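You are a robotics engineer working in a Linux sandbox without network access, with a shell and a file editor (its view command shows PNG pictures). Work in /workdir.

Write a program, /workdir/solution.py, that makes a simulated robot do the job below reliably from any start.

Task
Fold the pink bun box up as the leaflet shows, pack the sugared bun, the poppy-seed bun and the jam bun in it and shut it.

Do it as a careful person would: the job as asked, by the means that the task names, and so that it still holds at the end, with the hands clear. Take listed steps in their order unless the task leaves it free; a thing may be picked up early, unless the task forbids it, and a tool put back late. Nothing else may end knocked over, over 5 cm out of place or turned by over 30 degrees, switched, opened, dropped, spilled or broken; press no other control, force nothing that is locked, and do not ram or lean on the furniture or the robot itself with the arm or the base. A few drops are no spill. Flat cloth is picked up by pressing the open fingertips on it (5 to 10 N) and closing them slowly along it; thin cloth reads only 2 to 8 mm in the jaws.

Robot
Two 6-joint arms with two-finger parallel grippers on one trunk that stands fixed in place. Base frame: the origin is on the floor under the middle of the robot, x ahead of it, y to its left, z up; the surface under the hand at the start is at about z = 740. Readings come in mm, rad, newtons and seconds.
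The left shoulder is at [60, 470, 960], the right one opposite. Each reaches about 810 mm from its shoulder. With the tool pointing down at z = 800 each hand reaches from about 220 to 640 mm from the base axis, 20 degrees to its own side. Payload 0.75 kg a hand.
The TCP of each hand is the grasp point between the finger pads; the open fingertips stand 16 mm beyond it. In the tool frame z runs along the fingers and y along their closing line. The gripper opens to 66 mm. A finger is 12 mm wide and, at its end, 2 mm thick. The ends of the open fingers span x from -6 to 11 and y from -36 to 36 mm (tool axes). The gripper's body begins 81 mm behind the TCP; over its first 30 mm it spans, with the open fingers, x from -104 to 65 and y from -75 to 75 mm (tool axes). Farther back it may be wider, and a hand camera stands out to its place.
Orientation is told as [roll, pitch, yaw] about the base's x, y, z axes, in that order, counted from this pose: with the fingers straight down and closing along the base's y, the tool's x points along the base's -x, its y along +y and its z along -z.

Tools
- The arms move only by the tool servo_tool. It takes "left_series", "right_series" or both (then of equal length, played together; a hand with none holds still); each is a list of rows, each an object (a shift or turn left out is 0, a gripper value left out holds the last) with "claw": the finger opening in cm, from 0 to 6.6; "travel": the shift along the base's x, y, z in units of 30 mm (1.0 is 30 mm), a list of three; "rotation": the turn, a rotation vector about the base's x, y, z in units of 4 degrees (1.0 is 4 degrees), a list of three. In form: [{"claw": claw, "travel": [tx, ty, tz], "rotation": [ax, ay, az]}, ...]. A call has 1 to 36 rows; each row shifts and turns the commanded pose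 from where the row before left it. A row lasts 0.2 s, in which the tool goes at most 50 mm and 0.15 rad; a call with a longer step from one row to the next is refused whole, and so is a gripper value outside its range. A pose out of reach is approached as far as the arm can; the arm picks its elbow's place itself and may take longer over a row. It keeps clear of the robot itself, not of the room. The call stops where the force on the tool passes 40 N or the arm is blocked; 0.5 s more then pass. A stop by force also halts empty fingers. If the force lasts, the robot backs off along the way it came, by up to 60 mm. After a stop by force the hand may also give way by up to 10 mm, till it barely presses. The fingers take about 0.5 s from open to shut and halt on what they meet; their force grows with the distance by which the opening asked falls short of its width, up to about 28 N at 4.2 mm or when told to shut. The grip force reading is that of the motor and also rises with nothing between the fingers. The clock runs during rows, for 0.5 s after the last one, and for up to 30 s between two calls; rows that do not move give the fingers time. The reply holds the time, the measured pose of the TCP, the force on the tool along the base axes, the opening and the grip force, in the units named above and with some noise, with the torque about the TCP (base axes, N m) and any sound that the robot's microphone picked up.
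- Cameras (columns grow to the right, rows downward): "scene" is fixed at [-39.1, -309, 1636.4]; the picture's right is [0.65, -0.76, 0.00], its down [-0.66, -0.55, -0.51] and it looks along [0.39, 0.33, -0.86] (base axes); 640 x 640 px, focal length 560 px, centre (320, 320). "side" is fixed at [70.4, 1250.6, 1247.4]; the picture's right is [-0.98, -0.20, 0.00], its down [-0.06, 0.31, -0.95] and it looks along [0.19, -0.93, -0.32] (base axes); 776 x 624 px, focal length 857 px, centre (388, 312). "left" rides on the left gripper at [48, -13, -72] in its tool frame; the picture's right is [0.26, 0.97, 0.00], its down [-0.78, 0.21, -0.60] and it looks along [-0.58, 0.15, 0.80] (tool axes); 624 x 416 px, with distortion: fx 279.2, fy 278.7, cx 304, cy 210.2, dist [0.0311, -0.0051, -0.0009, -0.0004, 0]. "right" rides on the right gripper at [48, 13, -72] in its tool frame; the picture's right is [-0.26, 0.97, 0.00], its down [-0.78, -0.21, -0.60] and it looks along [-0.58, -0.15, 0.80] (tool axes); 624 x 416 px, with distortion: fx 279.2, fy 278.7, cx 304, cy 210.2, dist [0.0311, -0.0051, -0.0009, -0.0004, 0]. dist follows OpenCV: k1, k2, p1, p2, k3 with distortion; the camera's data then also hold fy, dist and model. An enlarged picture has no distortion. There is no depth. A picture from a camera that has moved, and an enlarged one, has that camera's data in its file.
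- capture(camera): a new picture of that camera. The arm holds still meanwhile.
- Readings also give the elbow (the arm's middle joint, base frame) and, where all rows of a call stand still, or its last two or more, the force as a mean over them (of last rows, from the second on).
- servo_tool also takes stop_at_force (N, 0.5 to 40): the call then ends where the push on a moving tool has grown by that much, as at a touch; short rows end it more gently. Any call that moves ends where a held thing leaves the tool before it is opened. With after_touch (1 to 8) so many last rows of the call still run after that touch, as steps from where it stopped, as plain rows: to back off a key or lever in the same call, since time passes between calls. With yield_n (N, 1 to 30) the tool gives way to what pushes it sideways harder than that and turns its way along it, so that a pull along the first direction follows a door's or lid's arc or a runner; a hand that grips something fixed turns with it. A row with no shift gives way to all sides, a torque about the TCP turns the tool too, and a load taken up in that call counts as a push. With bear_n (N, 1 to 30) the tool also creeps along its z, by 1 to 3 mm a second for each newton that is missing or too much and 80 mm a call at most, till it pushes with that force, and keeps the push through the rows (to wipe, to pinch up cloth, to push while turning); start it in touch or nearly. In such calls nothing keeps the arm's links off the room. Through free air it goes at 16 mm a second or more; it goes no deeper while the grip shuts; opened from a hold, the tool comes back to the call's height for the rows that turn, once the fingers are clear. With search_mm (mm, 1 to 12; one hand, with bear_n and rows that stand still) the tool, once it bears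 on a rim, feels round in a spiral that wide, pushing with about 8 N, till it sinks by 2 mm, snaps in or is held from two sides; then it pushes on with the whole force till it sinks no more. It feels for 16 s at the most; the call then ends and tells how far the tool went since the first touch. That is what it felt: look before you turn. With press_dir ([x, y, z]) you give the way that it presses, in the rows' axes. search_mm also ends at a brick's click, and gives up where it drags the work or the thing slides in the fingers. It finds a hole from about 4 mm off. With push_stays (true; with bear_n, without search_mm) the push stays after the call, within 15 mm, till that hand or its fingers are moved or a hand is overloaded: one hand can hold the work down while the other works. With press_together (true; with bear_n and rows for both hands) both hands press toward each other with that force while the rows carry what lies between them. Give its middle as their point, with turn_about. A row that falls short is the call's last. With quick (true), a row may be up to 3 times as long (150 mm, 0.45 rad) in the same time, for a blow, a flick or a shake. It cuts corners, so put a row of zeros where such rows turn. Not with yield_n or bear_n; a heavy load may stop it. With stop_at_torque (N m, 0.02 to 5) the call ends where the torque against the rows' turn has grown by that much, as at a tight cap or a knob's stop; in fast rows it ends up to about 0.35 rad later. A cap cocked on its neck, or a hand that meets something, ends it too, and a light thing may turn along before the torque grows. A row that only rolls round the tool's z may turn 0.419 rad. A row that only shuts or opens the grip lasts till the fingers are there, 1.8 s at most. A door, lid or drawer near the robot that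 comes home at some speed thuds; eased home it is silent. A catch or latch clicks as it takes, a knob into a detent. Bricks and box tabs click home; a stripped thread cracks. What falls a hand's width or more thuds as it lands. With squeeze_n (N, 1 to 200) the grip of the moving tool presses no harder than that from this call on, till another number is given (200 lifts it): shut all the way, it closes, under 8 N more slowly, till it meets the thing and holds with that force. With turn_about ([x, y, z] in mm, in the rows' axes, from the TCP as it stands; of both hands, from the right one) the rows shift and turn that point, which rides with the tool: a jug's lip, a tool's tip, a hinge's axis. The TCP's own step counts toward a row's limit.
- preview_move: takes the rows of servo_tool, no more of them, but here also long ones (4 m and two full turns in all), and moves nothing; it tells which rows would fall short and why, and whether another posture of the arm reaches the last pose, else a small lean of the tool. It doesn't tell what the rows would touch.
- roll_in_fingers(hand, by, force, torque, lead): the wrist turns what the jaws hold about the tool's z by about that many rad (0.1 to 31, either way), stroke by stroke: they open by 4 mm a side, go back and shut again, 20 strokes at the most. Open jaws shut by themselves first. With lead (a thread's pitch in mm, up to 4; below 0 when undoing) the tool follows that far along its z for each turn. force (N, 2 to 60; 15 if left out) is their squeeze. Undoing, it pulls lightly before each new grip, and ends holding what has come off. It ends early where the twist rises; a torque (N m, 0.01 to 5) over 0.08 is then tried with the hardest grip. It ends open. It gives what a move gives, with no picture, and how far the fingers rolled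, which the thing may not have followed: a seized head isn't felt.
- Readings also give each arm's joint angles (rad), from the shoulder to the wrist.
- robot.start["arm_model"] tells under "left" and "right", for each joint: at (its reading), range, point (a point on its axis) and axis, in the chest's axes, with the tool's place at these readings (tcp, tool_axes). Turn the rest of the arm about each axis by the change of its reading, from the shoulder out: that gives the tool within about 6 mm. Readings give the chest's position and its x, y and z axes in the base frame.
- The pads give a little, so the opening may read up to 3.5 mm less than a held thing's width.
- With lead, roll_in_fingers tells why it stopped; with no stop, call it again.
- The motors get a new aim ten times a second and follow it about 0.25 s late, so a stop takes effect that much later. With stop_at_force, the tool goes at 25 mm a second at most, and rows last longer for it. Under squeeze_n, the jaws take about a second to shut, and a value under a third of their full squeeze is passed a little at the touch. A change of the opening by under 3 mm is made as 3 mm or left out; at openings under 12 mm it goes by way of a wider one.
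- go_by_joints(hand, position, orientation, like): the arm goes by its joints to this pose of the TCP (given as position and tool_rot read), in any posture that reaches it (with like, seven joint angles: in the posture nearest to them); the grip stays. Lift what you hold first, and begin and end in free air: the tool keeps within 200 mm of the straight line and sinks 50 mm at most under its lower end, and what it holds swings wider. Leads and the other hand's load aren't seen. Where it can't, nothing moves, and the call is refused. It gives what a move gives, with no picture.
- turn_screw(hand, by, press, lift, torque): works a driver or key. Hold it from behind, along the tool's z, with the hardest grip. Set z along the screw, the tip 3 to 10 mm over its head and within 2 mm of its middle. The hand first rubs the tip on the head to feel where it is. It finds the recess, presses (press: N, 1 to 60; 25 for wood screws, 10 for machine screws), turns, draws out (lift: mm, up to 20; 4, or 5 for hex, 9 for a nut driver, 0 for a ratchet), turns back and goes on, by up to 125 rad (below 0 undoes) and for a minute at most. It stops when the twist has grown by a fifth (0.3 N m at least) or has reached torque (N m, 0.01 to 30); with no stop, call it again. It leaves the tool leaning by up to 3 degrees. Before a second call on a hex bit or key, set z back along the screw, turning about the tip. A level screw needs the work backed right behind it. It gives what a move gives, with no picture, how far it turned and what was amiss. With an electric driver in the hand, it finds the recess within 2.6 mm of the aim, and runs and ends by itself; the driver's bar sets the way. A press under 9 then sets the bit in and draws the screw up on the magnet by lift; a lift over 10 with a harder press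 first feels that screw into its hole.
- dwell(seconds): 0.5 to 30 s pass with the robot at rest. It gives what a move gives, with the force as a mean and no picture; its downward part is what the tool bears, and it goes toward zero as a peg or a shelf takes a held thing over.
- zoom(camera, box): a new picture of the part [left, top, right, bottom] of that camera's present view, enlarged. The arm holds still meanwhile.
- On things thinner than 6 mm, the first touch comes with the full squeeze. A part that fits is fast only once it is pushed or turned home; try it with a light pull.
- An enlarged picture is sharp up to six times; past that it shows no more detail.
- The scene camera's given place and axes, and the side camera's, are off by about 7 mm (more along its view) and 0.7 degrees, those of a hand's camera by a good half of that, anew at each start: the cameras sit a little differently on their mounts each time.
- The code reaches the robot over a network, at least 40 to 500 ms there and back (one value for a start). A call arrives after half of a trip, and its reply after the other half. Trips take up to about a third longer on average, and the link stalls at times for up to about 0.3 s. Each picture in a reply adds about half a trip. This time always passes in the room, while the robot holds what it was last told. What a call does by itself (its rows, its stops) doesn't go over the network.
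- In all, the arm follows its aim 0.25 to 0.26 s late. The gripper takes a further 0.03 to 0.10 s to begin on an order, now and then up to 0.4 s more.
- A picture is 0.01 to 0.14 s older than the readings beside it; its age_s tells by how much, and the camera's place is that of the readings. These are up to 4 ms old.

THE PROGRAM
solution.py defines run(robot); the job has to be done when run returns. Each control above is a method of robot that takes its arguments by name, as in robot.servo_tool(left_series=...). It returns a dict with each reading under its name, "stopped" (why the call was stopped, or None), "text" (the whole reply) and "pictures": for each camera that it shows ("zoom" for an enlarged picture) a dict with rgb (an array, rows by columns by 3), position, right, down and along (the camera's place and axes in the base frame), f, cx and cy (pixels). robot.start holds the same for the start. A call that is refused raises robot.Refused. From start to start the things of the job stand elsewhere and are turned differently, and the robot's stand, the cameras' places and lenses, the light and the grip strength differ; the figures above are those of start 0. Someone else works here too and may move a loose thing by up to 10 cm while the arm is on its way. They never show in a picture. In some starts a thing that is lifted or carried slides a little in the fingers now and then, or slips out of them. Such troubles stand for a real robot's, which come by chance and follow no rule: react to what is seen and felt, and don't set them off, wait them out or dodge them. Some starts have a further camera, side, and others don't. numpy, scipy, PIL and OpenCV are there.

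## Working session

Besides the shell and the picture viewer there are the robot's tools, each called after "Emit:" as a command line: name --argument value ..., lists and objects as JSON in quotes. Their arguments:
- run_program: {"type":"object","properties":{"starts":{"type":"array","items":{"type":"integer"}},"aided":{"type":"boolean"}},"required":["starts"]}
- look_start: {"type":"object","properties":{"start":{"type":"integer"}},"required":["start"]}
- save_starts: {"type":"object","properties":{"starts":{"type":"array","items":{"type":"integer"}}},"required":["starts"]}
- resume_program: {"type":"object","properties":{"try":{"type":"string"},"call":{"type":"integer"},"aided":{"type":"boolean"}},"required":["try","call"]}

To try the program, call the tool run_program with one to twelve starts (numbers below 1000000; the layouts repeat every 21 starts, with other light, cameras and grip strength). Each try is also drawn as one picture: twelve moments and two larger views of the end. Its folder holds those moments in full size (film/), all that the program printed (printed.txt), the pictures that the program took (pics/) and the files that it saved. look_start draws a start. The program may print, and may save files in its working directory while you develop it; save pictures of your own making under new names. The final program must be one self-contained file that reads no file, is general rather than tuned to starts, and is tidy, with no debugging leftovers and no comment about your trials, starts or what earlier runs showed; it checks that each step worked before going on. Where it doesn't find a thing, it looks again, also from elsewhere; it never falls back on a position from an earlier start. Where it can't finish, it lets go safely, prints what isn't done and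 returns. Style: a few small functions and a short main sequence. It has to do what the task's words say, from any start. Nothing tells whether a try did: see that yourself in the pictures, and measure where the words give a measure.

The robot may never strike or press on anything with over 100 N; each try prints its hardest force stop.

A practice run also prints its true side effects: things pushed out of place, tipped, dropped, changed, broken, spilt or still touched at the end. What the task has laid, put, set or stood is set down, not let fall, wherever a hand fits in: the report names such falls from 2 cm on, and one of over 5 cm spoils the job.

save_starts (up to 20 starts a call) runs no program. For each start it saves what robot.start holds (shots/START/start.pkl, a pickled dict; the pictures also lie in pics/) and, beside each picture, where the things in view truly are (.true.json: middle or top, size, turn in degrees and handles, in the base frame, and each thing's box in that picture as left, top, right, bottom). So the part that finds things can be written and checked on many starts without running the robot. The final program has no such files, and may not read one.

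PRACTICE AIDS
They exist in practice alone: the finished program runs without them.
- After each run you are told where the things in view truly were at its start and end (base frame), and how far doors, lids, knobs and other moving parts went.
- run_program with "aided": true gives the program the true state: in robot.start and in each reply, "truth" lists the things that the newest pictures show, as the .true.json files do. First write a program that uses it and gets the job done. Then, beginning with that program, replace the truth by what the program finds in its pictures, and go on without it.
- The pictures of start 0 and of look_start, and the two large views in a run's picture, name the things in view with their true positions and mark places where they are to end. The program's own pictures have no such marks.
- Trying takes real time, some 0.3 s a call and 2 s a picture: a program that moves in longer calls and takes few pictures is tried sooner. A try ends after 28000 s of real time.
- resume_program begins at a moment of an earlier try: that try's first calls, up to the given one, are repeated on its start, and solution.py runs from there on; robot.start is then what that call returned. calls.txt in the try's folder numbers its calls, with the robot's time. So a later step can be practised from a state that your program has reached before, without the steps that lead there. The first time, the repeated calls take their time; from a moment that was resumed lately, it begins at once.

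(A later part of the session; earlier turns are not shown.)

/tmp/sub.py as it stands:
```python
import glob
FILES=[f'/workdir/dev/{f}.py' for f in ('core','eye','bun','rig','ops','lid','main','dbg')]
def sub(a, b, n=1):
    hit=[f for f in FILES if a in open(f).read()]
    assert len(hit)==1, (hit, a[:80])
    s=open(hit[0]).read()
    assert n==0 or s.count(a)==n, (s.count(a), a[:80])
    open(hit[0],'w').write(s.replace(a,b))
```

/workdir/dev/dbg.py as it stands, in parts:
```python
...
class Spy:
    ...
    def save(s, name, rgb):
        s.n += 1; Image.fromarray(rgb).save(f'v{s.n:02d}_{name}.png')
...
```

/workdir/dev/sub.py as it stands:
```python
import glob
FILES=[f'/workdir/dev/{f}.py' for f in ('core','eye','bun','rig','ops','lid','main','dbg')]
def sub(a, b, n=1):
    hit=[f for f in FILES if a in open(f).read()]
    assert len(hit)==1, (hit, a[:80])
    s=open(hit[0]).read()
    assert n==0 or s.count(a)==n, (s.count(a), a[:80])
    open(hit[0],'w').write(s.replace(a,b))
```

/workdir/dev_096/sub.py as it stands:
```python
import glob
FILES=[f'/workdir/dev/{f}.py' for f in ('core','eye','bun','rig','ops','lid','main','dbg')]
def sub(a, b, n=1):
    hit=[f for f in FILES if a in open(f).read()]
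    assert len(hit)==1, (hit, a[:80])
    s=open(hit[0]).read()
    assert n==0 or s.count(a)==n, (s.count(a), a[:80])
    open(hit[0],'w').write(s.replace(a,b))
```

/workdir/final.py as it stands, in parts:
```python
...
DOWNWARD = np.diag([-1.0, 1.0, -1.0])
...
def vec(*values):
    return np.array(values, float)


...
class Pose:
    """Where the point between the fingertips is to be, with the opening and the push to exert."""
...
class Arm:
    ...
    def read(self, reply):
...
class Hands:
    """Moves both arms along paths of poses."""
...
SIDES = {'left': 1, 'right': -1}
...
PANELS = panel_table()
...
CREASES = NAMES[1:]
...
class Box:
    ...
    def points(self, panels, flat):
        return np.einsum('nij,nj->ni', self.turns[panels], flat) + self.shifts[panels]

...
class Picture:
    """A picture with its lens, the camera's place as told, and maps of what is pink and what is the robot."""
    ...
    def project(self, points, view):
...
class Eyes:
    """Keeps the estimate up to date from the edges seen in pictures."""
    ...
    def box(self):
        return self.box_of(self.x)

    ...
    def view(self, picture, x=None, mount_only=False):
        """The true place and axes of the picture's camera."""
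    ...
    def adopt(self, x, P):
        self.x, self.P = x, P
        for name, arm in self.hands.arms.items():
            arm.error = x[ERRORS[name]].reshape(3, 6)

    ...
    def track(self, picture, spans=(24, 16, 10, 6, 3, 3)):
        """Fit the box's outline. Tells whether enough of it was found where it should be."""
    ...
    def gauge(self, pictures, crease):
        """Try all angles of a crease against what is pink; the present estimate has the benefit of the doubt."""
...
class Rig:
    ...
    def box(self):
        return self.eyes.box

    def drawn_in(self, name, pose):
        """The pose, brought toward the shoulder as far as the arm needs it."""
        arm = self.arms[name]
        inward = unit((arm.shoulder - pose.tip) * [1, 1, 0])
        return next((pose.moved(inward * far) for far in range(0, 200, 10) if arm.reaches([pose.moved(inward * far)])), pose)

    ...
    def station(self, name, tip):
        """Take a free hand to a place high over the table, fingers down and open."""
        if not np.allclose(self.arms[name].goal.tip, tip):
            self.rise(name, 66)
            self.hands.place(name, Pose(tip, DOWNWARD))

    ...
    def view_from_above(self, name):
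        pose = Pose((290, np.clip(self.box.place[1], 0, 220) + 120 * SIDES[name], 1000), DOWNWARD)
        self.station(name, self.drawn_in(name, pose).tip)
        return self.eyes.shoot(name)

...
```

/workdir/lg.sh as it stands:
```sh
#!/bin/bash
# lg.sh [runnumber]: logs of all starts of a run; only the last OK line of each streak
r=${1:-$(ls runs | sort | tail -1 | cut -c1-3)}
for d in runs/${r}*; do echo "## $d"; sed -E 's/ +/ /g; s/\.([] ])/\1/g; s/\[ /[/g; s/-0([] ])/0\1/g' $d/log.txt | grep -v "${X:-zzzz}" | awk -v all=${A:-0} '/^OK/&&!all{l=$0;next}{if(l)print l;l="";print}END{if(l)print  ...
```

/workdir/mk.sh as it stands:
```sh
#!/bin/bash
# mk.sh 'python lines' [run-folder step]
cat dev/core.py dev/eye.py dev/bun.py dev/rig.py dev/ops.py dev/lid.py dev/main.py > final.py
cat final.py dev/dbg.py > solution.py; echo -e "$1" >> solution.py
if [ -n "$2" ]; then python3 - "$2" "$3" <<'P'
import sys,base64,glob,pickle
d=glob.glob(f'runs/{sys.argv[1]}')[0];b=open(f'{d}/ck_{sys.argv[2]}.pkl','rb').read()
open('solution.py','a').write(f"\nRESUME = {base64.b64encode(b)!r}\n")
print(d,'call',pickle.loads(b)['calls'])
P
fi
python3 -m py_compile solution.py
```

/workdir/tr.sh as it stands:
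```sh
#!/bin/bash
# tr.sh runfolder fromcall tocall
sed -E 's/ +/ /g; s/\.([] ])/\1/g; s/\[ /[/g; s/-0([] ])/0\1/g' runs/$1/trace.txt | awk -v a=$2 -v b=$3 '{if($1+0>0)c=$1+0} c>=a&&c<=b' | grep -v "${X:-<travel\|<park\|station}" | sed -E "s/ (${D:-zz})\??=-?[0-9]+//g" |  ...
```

```bash
cd /workdir; X='look<locate<approach\|TEXT.*click\| bun \(sug\|pop\|jam\)' ./lg.sh 097; ./tr.sh 097_start171 150 262 | cut -c1-200 | grep -v 'rise<' | head -60
```

```text
## runs/097_start170
OK 1 c=252 t=433 [358 179 741] 0 t0 front?=9 lbe?=18 rbe?=20 ri?=16 | err[-2 5 1] 
 282 look<check<fold_front left False 31 / 85 s14 err[-2 5 1] 
OK 12 c=866 t=1560 [347 46 741] 0 t0 front?=90 back?=89 lbe?=90 lfe?=90 lo?=90 lt?=88 li?=91 rbe?=90 rfe?=90 ro?=90 rt?=92 ri?=88 | err[1 6 0] 
 899 look<locate<deliver<pack_bun right False 44 / 76 s13 err[1 6 0] 
OK 13 c=913 t=1643 [347 46 741] 0 t0 front?=90 back?=89 lbe?=90 lfe?=90 lo?=90 lt?=88 li?=91 rbe?=90 rfe?=90 ro?=90 rt?=92 ri?=88 | err[1 6 0] 
 TROUBLE 1003 check<press_lid<shut_lid the lid does not stay folded | [356 51 741] -3 t0 front=89 back=91 lid=91 tuck=88 lw?=96 lbe?=90 lfe?=90 lo?=90 lt=88 li?=91 rw=103 rbe=90 rfe=90 ro=90
 REVIEW True err[0 5 0] 
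OK 14 c=1028 t=1853 [356 51 741] -3 t0 front?=89 back?=91 lid?=91 tuck?=88 lw?=96 lbe?=90 lfe?=90 lo?=90 lt?=88 li?=91 rw?=103 rbe?=90 rfe?=90 ro?=90 rt?=91 ri?=88 | err[0 5 0] 
## runs/097_start171
OK 0 c=45 t=66 [382 265 741] 3 t0 | err[0 -1 -1] [353 210 0] [338 66 0]
 STOP 205 row 5 (left hand): the held thing left the tool; the commanded pose is now the [2 0 0] [0 0 0]
 STOP 240 row 5 (left hand): the held thing left the tool; the commanded pose is now the [3 -2 -1] [0 0 0]
OK 1 c=251 t=456 [364 221 741] -1 t0 front?=10 lbe?=22 rbe?=21 ri?=16 | err[-1 -1 -1] 
ove
 self.station(name, self.drawn_in(name, pose).tip)
 ~~~~~~~~~~~~^^^^^^^^^^^^^^^^^^^^^^^^^^^^^^^^^^^^^
 File "solution.py", line 832, in station
 self.hands.place(name, Pose(tip, DOWNWARD))
 ~~~~~~~~~~~~~~~~^^^^^^^^^^^^^^^^^^^^^^^^^^^
 File "solution.py", line 256, in place
 q = arm.joints_for(pose, near)
 File "solution.py", line 192, in joints_for
 q = self.inverse(tcp - shift, turn.T @ pose.R, near)
 File "solution.py", line 145, in inverse
 raise Trouble(f'a pose is out of the {self.name} arm\'s reach')
<run_path>.Trouble: a pose is out of the right arm's reach

 150 grip<pinch_up<lift_edges l tip[79 -117 2] off[0 0 1] F[2 -2 19] w65.5 | [356 218 741] -1 t0 ri=16
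 151 pinch_up<lift_edges l tip[79 -117 4] off[0 1 0] F[2 -2 18] w65.2 | [356 218 741] -1 t0 rbe=6 ri=16
 152 pinch_up<lift_edges l tip[78 -107 18] off[-1 4 -4] F[0 0 18] w51.6 | [356 220 741] -2 t0 rbe=3 ri=16
 154 pinch_up<lift_edges l tip[80 -109 20] off[1 1 -2] F[2 0 2] w52.5 | [358 218 741] -2 t0 rbe=3 ri=16
 155 grip<pinch_up<lift_edges l tip[80 -112 23] off[1 -2 1] F[1 -1 5] w65.0 | [358 219 741] -2 t0 rbe=3 ri=16
 156 pinch_up<lift_edges l tip[79 -124 56] off[0 -1 2] F[1 -1 -1] w65.5 | [358 219 741] -2 t0 rbe=3 ri=16
 157 look<locate<pinch_up<lift_edges left True 140 / 143 s2 err[0 -3 0] 
 164 look<locate<approach<pinch_up left True 128 / 130 s1 err[0 -2 0] 
 165 settle<pinch_up<lift_edges l tip[79 -123 10] off[0 0 3] F[-1 0 0] w65.5 | [358 219 741] -2 t0 rbe=3 ri=16
 166 settle<pinch_up<lift_edges l tip[79 -123 7] off[0 0 0] F[0 0 -1] w65.5 | [358 219 741] -2 t0 rbe=3 ri=16
 167 pinch_up<lift_edges l tip[78 -118 2] off[-1 0 1] F[-1 0 18] w65.5 | [358 220 741] -2 t0 rbe=4 ri=16
 168 grip<pinch_up<lift_edges l tip[78 -118 2] off[-1 0 1] F[-1 0 18] w65.2 | [358 220 741] -2 t0 rbe=4 ri=16
 169 pinch_up<lift_edges l tip[77 -118 4] off[-2 0 1] F[3 -4 19] w65.0 | [358 220 741] -2 t0 rbe=9 ri=16
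 170 pinch_up<lift_edges l tip[76 -112 19] off[-3 -1 -4] F[0 -2 16] w50.2 | [358 226 741] -2 t0 rbe=46 ri=16
 172 pinch_up<lift_edges l tip[75 -111 20] off[-4 -1 -2] F[-2 -1 2] w52.8 | [357 228 741] -2 t0 rbe=21 ri=16
 173 grip<pinch_up<lift_edges l tip[77 -114 24] off[-2 -3 2] F[-1 0 4] w65.5 | [359 230 741] -2 t0 rbe=21 ri=16
 174 pinch_up<lift_edges l tip[79 -123 55] off[0 0 1] F[0 -2 0] w65.8 | [359 230 741] -2 t0 rbe=21 ri=16
 175 look<locate<pinch_up<lift_edges left True 153 / 153 s2 err[0 -3 -1] 
 182 look<locate<approach<pinch_up left True 96 / 101 s0 err[-1 -3 -1] 
 183 settle<pinch_up<lift_edges l tip[-86 22 7] off[0 0 0] F[0 -1 -1] w65.8 | [359 230 741] -2 t0 rbe=21 ri?=16
 184 pinch_up<lift_edges l tip[-83 21 1] off[-2 -1 1] F[-5 2 23] w65.2 | [361 230 741] -2 t0 rbe=21 ri?=16
 185 grip<pinch_up<lift_edges l tip[-81 21 2] off[-1 -1 1] F[-2 1 20] w62.6 | [361 230 741] -2 t0 rbe=21 ri?=16
 186 pinch_up<lift_edges l tip[-77 21 4] off[4 -1 0] F[2 -2 14] w51.3 | [359 230 741] -2 t0 rbe=21 ri?=16
 187 pinch_up<lift_edges l tip[-80 22 3] off[1 0 0] F[0 0 3] w51.0 | [357 231 741] -2 t0 rbe=21 ri?=16
 188 grip<pinch_up<lift_edges l tip[-79 21 4] off[1 -1 0] F[0 -1 2] w65.8 | [363 230 741] -2 t0 rbe=21 ri?=16
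 189 pinch_up<lift_edges l tip[-86 23 52] off[0 1 -2] F[0 1 -1] w65.8 | [363 230 741] -2 t0 rbe=21 ri?=16
 190 look<locate<pinch_up<lift_edges left True 97 / 97 s0 err[-2 -2 -1] 
 197 look<locate<approach<pinch_up left True 98 / 98 s0 err[-2 -2 -1] 
 198 settle<pinch_up<lift_edges l tip[-87 22 8] off[-1 0 1] F[-2 1 0] w65.8 | [363 230 741] -2 t0 rbe=21 ri?=16
 199 settle<pinch_up<lift_edges l tip[-87 22 7] off[-1 0 0] F[-1 -1 -2] w65.8 | [363 230 741] -2 t0 rbe=21 ri?=16
 200 pinch_up<lift_edges l tip[-81 22 2] off[-1 0 1] F[-3 0 23] w65.0 | [365 230 741] -2 t0 rbe=21 ri?=16
 201 grip<pinch_up<lift_edges l tip[-81 22 2] off[0 0 1] F[-2 1 20] w62.3 | [365 230 741] -2 t0 rbe=21 ri?=16
 202 pinch_up<lift_edges l tip[-80 22 4] off[0 0 0] F[-3 0 16] w62.3 | [365 230 741] -2 t0 front=5 rbe=21 ri?=16
 203 pinch_up<lift_edges l tip[-77 21 17] off[0 -1 -1] F[-2 -1 19] w58.6 | [366 230 741] -2 t0 front=29 rbe=21 ri?=16
 STOP 205 row 5 (left hand): the held thing left the tool; the commanded pose is now the [2 0 0] [0 0 0]
 205 pinch_up<lift_edges l tip[-78 22 16] off[0 0 0] F[2 0 0] w51.6 | [364 230 741] -2 t0 front=10 rbe=21 ri?=16
 206 grip<pinch_up<lift_edges l tip[-79 21 18] off[-2 -1 2] F[-1 0 5] w64.7 | [366 230 741] -2 t0 front=10 rbe=21 ri?=16
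 207 pinch_up<lift_edges l tip[-85 21 53] off[0 -1 -1] F[1 -1 -2] w65.5 | [365 230 741] -2 t0 front=10 rbe=21 ri?=16
 208 look<locate<pinch_up<lift_edges left True 99 / 99 s0 err[-2 -1 -1] 
 213 look<locate<approach<pinch_up left True 107 / 108 s0 err[-2 -1 -1] 
 214 settle<pinch_up<lift_edges l tip[77 124 8] off[-2 1 1] F[-3 0 0] w65.5 | [365 230 741] -2 t0 front=10 rbe=21 ri?=16
 215 settle<pinch_up<lift_edges l tip[81 123 8] off[2 0 0] F[0 0 0] w65.5 | [365 230 741] -2 t0 front=10 rbe=21 ri?=16
 216 settle<pinch_up<lift_edges l tip[80 124 7] off[1 1 0] F[3 0 -2] w65.5 | [365 230 741] -2 t0 front=10 rbe=21 ri?=16
 217 settle<pinch_up<lift_edges l tip[80 123 7] off[1 0 0] F[0 0 -2] w65.5 | [365 230 741] -2 t0 front=10 rbe=21 ri?=16
 218 pinch_up<lift_edges l tip[80 120 2] off[1 3 1] F[0 4 19] w65.2 | [365 229 741] -2 t0 front=10 rbe=21 ri?=16
 219 grip<pinch_up<lift_edges l tip[80 119 2] off[1 2 1] F[-1 2 18] w62.6 | [365 229 741] -2 t0 front=10 rbe=21 ri?=16
 220 pinch_up<lift_edges l tip[80 119 4] off[1 1 0] F[1 0 18] w62.6 | [365 229 741] -2 t0 front=10 lbe=5 rbe=21 ri?=16
 221 pinch_up<lift_edges l tip[80 109 19] off[1 -2 -3] F[0 1 15] w53.1 | [365 229 741] -2 t0 front=10 rbe=21 ri?=16
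 223 pinch_up<lift_edges l tip[79 109 20] off[0 -1 -2] F[2 -1 -1] w51.0 | [364 229 741] -2 t0 front=10 rbe=21 ri?=16
 224 grip<pinch_up<lift_edges l tip[79 112 23] off[0 1 1] F[1 0 5] w65.2 | [365 227 741] -2 t0 front=10 rbe=21 ri?=16
 225 pinch_up<lift_edges l tip[78 122 54] off[-1 -1 -1] F[0 0 0] w66.1 | [365 228 741] -2 t0 front=10 rbe=21 ri?=16
 226 look<locate<pinch_up<lift_edges left True 122 / 122 s0 err[-2 -1 -1] 
 233 look<locate<approach<pinch_up left True 108 / 108 s0 err[-2 -1 -1] 
 234 settle<pinch_up<lift_edges l tip[80 123 8] off[1 0 0] F[0 1 0] w66.1 | [365 228 741] -2 t0 front=10 rbe=21 ri?=16
 235 pinch_up<lift_edges l tip[81 122 2] off[2 4 2] F[3 2 22] w65.5 | [365 227 741] -2 t0 front=10 lbe=2 rbe=21 ri?=16
 236 grip<pinch_up<lift_edges l tip[81 120 2] off[2 2 2] F[1 1 20] w61.8 | [365 227 741] -2 t0 front=10 lbe=2 rbe=21 ri?=16
 237 pinch_up<lift_edges l tip[81 120 4] off[2 2 0] F[4 0 17] w61.5 | [365 227 741] -2 t0 front=10 lbe=6 rbe=21 ri?=16
 238 pinch_up<lift_edges l tip[81 114 19] off[2 3 -3] F[1 3 17] w53.1 | [364 226 741] -2 t0 front=10 lbe=46 rbe=21 ri?=16
 STOP 240 row 5 (left hand): the held thing left the tool; the commanded pose is now the [3 -2 -1] [0 0 0]
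 240 pinch_up<lift_edges l tip[77 111 20] off[0 0 0] F[3 -2 -1] w51.9 | [364 223 741] -2 t0 front=10 lbe=22 rbe=21 ri?=16
```

```bash
cd /workdir; python3 - <<'E'
exec(open('/workdir/dev/sub.py').read())
sub("""        pose = Pose((290, np.clip(self.box.place[1], 0, 220) + 120 * SIDES[name], 1000), DOWNWARD)
        self.station(name, self.drawn_in(name, pose).tip)
""","""        side = SIDES[name]
        self.station(name, vec(290, side * np.clip(side * self.box.place[1] + 120, 20, 340), 1000))
""")
E
./mk.sh 'MAX_TROUBLES = 5\nREVIEW_ALL = True'
cat > dev/rep.py <<'E'
import pickle, io, glob, sys, numpy as np
from types import SimpleNamespace as NS
from PIL import Image
G = {}
exec(open('/workdir/final.py').read(), G); globals().update({k: v for k, v in G.items() if not k.startswith('__')})
np.set_printoptions(precision=0, suppress=True, linewidth=220)
def ab(k): return ''.join(w[0] for w in k.split()) if ' ' in k else k
def load(f):
    d = pickle.load(open(f, 'rb'))
    hands = Hands(NS(start=d['last'])); E = Eyes(hands); E.adopt(d['x'].copy(), d['P'].copy())
    pics = [Picture({**p['data'], 'rgb': np.array(Image.open(io.BytesIO(p['png'])))}, p['camera'], None if p['q'] is None else NS(q=p['q'], reading=p['reading'])) for p in d['pictures']]
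    T = d['truth']; place = vec(*T['box']['centre'][:2], T['box']['yaw'] + 90)
    angles = {k: T[k]['now'] for k in CREASES if k in T}
    return E, pics, d['extra'], place, angles, d
def errs(E, place, angles, lim=4):
    b = E.box
    return f"err{b.place - place} " + ' '.join(f"{ab(k)}{b.angles[k] - a:+.0f}" for k, a in angles.items() if abs(b.angles[k] - a) > lim)
def overlay(E, pic):
    im = pic.rgb.copy(); box = E.box; view = E.view(pic)
    for i, (_, _, _, o) in enumerate(PANELS.values()):
        P = box.points(np.full(len(o), i), np.c_[o, np.zeros(len(o))])
        if ((P - view[0]) @ view[1][:, 2]).min() > 20: cv2.polylines(im, [np.round(pic.project(P, view) * 8).astype(np.int32)], True, (0, 255, 255), 1, cv2.LINE_AA, 3)
    return im
def show(ims, out='/workdir/pics/a.png', cols=2, w=600):
    ims = [cv2.resize(m, (w, int(m.shape[0] * w / m.shape[1]))) for m in ims]
    rows = [ims[i:i + cols] for i in range(0, len(ims), cols)]
    W = np.zeros((sum(max(m.shape[0] for m in r) for r in rows), w * cols, 3), np.uint8); y = 0
    for r in rows:
        for i, m in enumerate(r): W[y:y + m.shape[0], i * w:(i + 1) * w] = m
        y += max(m.shape[0] for m in r)
    Image.fromarray(W).save(out)
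E
cat > dev/r1.py <<'E'
exec(open('/workdir/dev/rep.py').read())
for f in sorted(glob.glob('runs/097*/d*_check.pkl')):
    E, pics, crease, place, angles, d = load(f)
    a0 = E.box.angles[crease]; E.gauge(pics, crease); a1 = E.box.angles[crease]; out = []
    for p in pics: ok = E.track(p); out.append(f'{p.camera[0]}{int(ok)} {E.good}/{E.shown} {E.box.angles[crease]:.0f}')
    print(f[5:22], crease, f'true {angles[crease]:.0f} prior {a0:.0f} gauge {a1:.0f}', out, errs(E, place, angles))
    if crease == 'lid': ims = [overlay(E, p) for p in pics]
E, pics, *_ = load(sorted(glob.glob('runs/097_start170/d*_review.pkl'))[0])
show(ims + [overlay(E, p) for p in pics[:2]])
E
python3 dev/r1.py
```

```text
097_start170/d03_ front true 89 prior 88 gauge 88 ['l0 31/85 88', 's1 300/307 88'] err[-2.  5.  0.] 
097_start170/d05_ left back ear true 93 prior 90 gauge 90 ['l1 147/154 90', 's1 309/360 94'] err[-2.  5.  0.] 
097_start170/d07_ right back ear true 92 prior 90 gauge 90 ['r1 141/148 90', 's1 236/268 90'] err[-1.  4.  0.] 
097_start170/d09_ right front ear true 90 prior 92 gauge 92 ['r1 130/173 91', 's1 272/292 92'] err[-2.  6.  0.] 
097_start170/d11_ right inner true 92 prior 92 gauge 92 ['r1 199/202 93', 's1 241/263 93'] err[-1.  6. -0.] 
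097_start170/d12_ right outer true 38 prior 30 gauge 30 ['r1 208/217 38', 's1 226/245 38'] err[-2.  6. -0.] 
097_start170/d14_ right outer true 90 prior 90 gauge 90 ['l1 53/55 90', 's1 181/221 90'] err[0. 6. 0.] 
097_start170/d16_ left front ear true 90 prior 92 gauge 92 ['l1 89/113 92', 's1 215/218 92'] err[2. 3. 0.] 
097_start170/d18_ left inner true 92 prior 92 gauge 92 ['l1 48/50 94', 's1 243/249 95'] err[-1.  4. -0.] 
097_start170/d19_ left outer true 78 prior 30 gauge 30 ['l1 74/81 39', 's1 232/234 39'] err[0. 4. 0.] lo-39
097_start170/d21_ left outer true 90 prior 90 gauge 90 ['r1 55/63 90', 's1 202/220 89'] err[1. 4. 0.] 
097_start170/d26_ left wing true 96 prior 96 gauge 96 ['l1 74/105 93', 's1 122/145 97'] err[4. 4. 0.] 
097_start170/d27_ lid true 91 prior 90 gauge 74 ['l1 65/74 80', 's1 92/92 80'] err[ 4.  5. -0.] lid-11 tuck+4 rw-11
```

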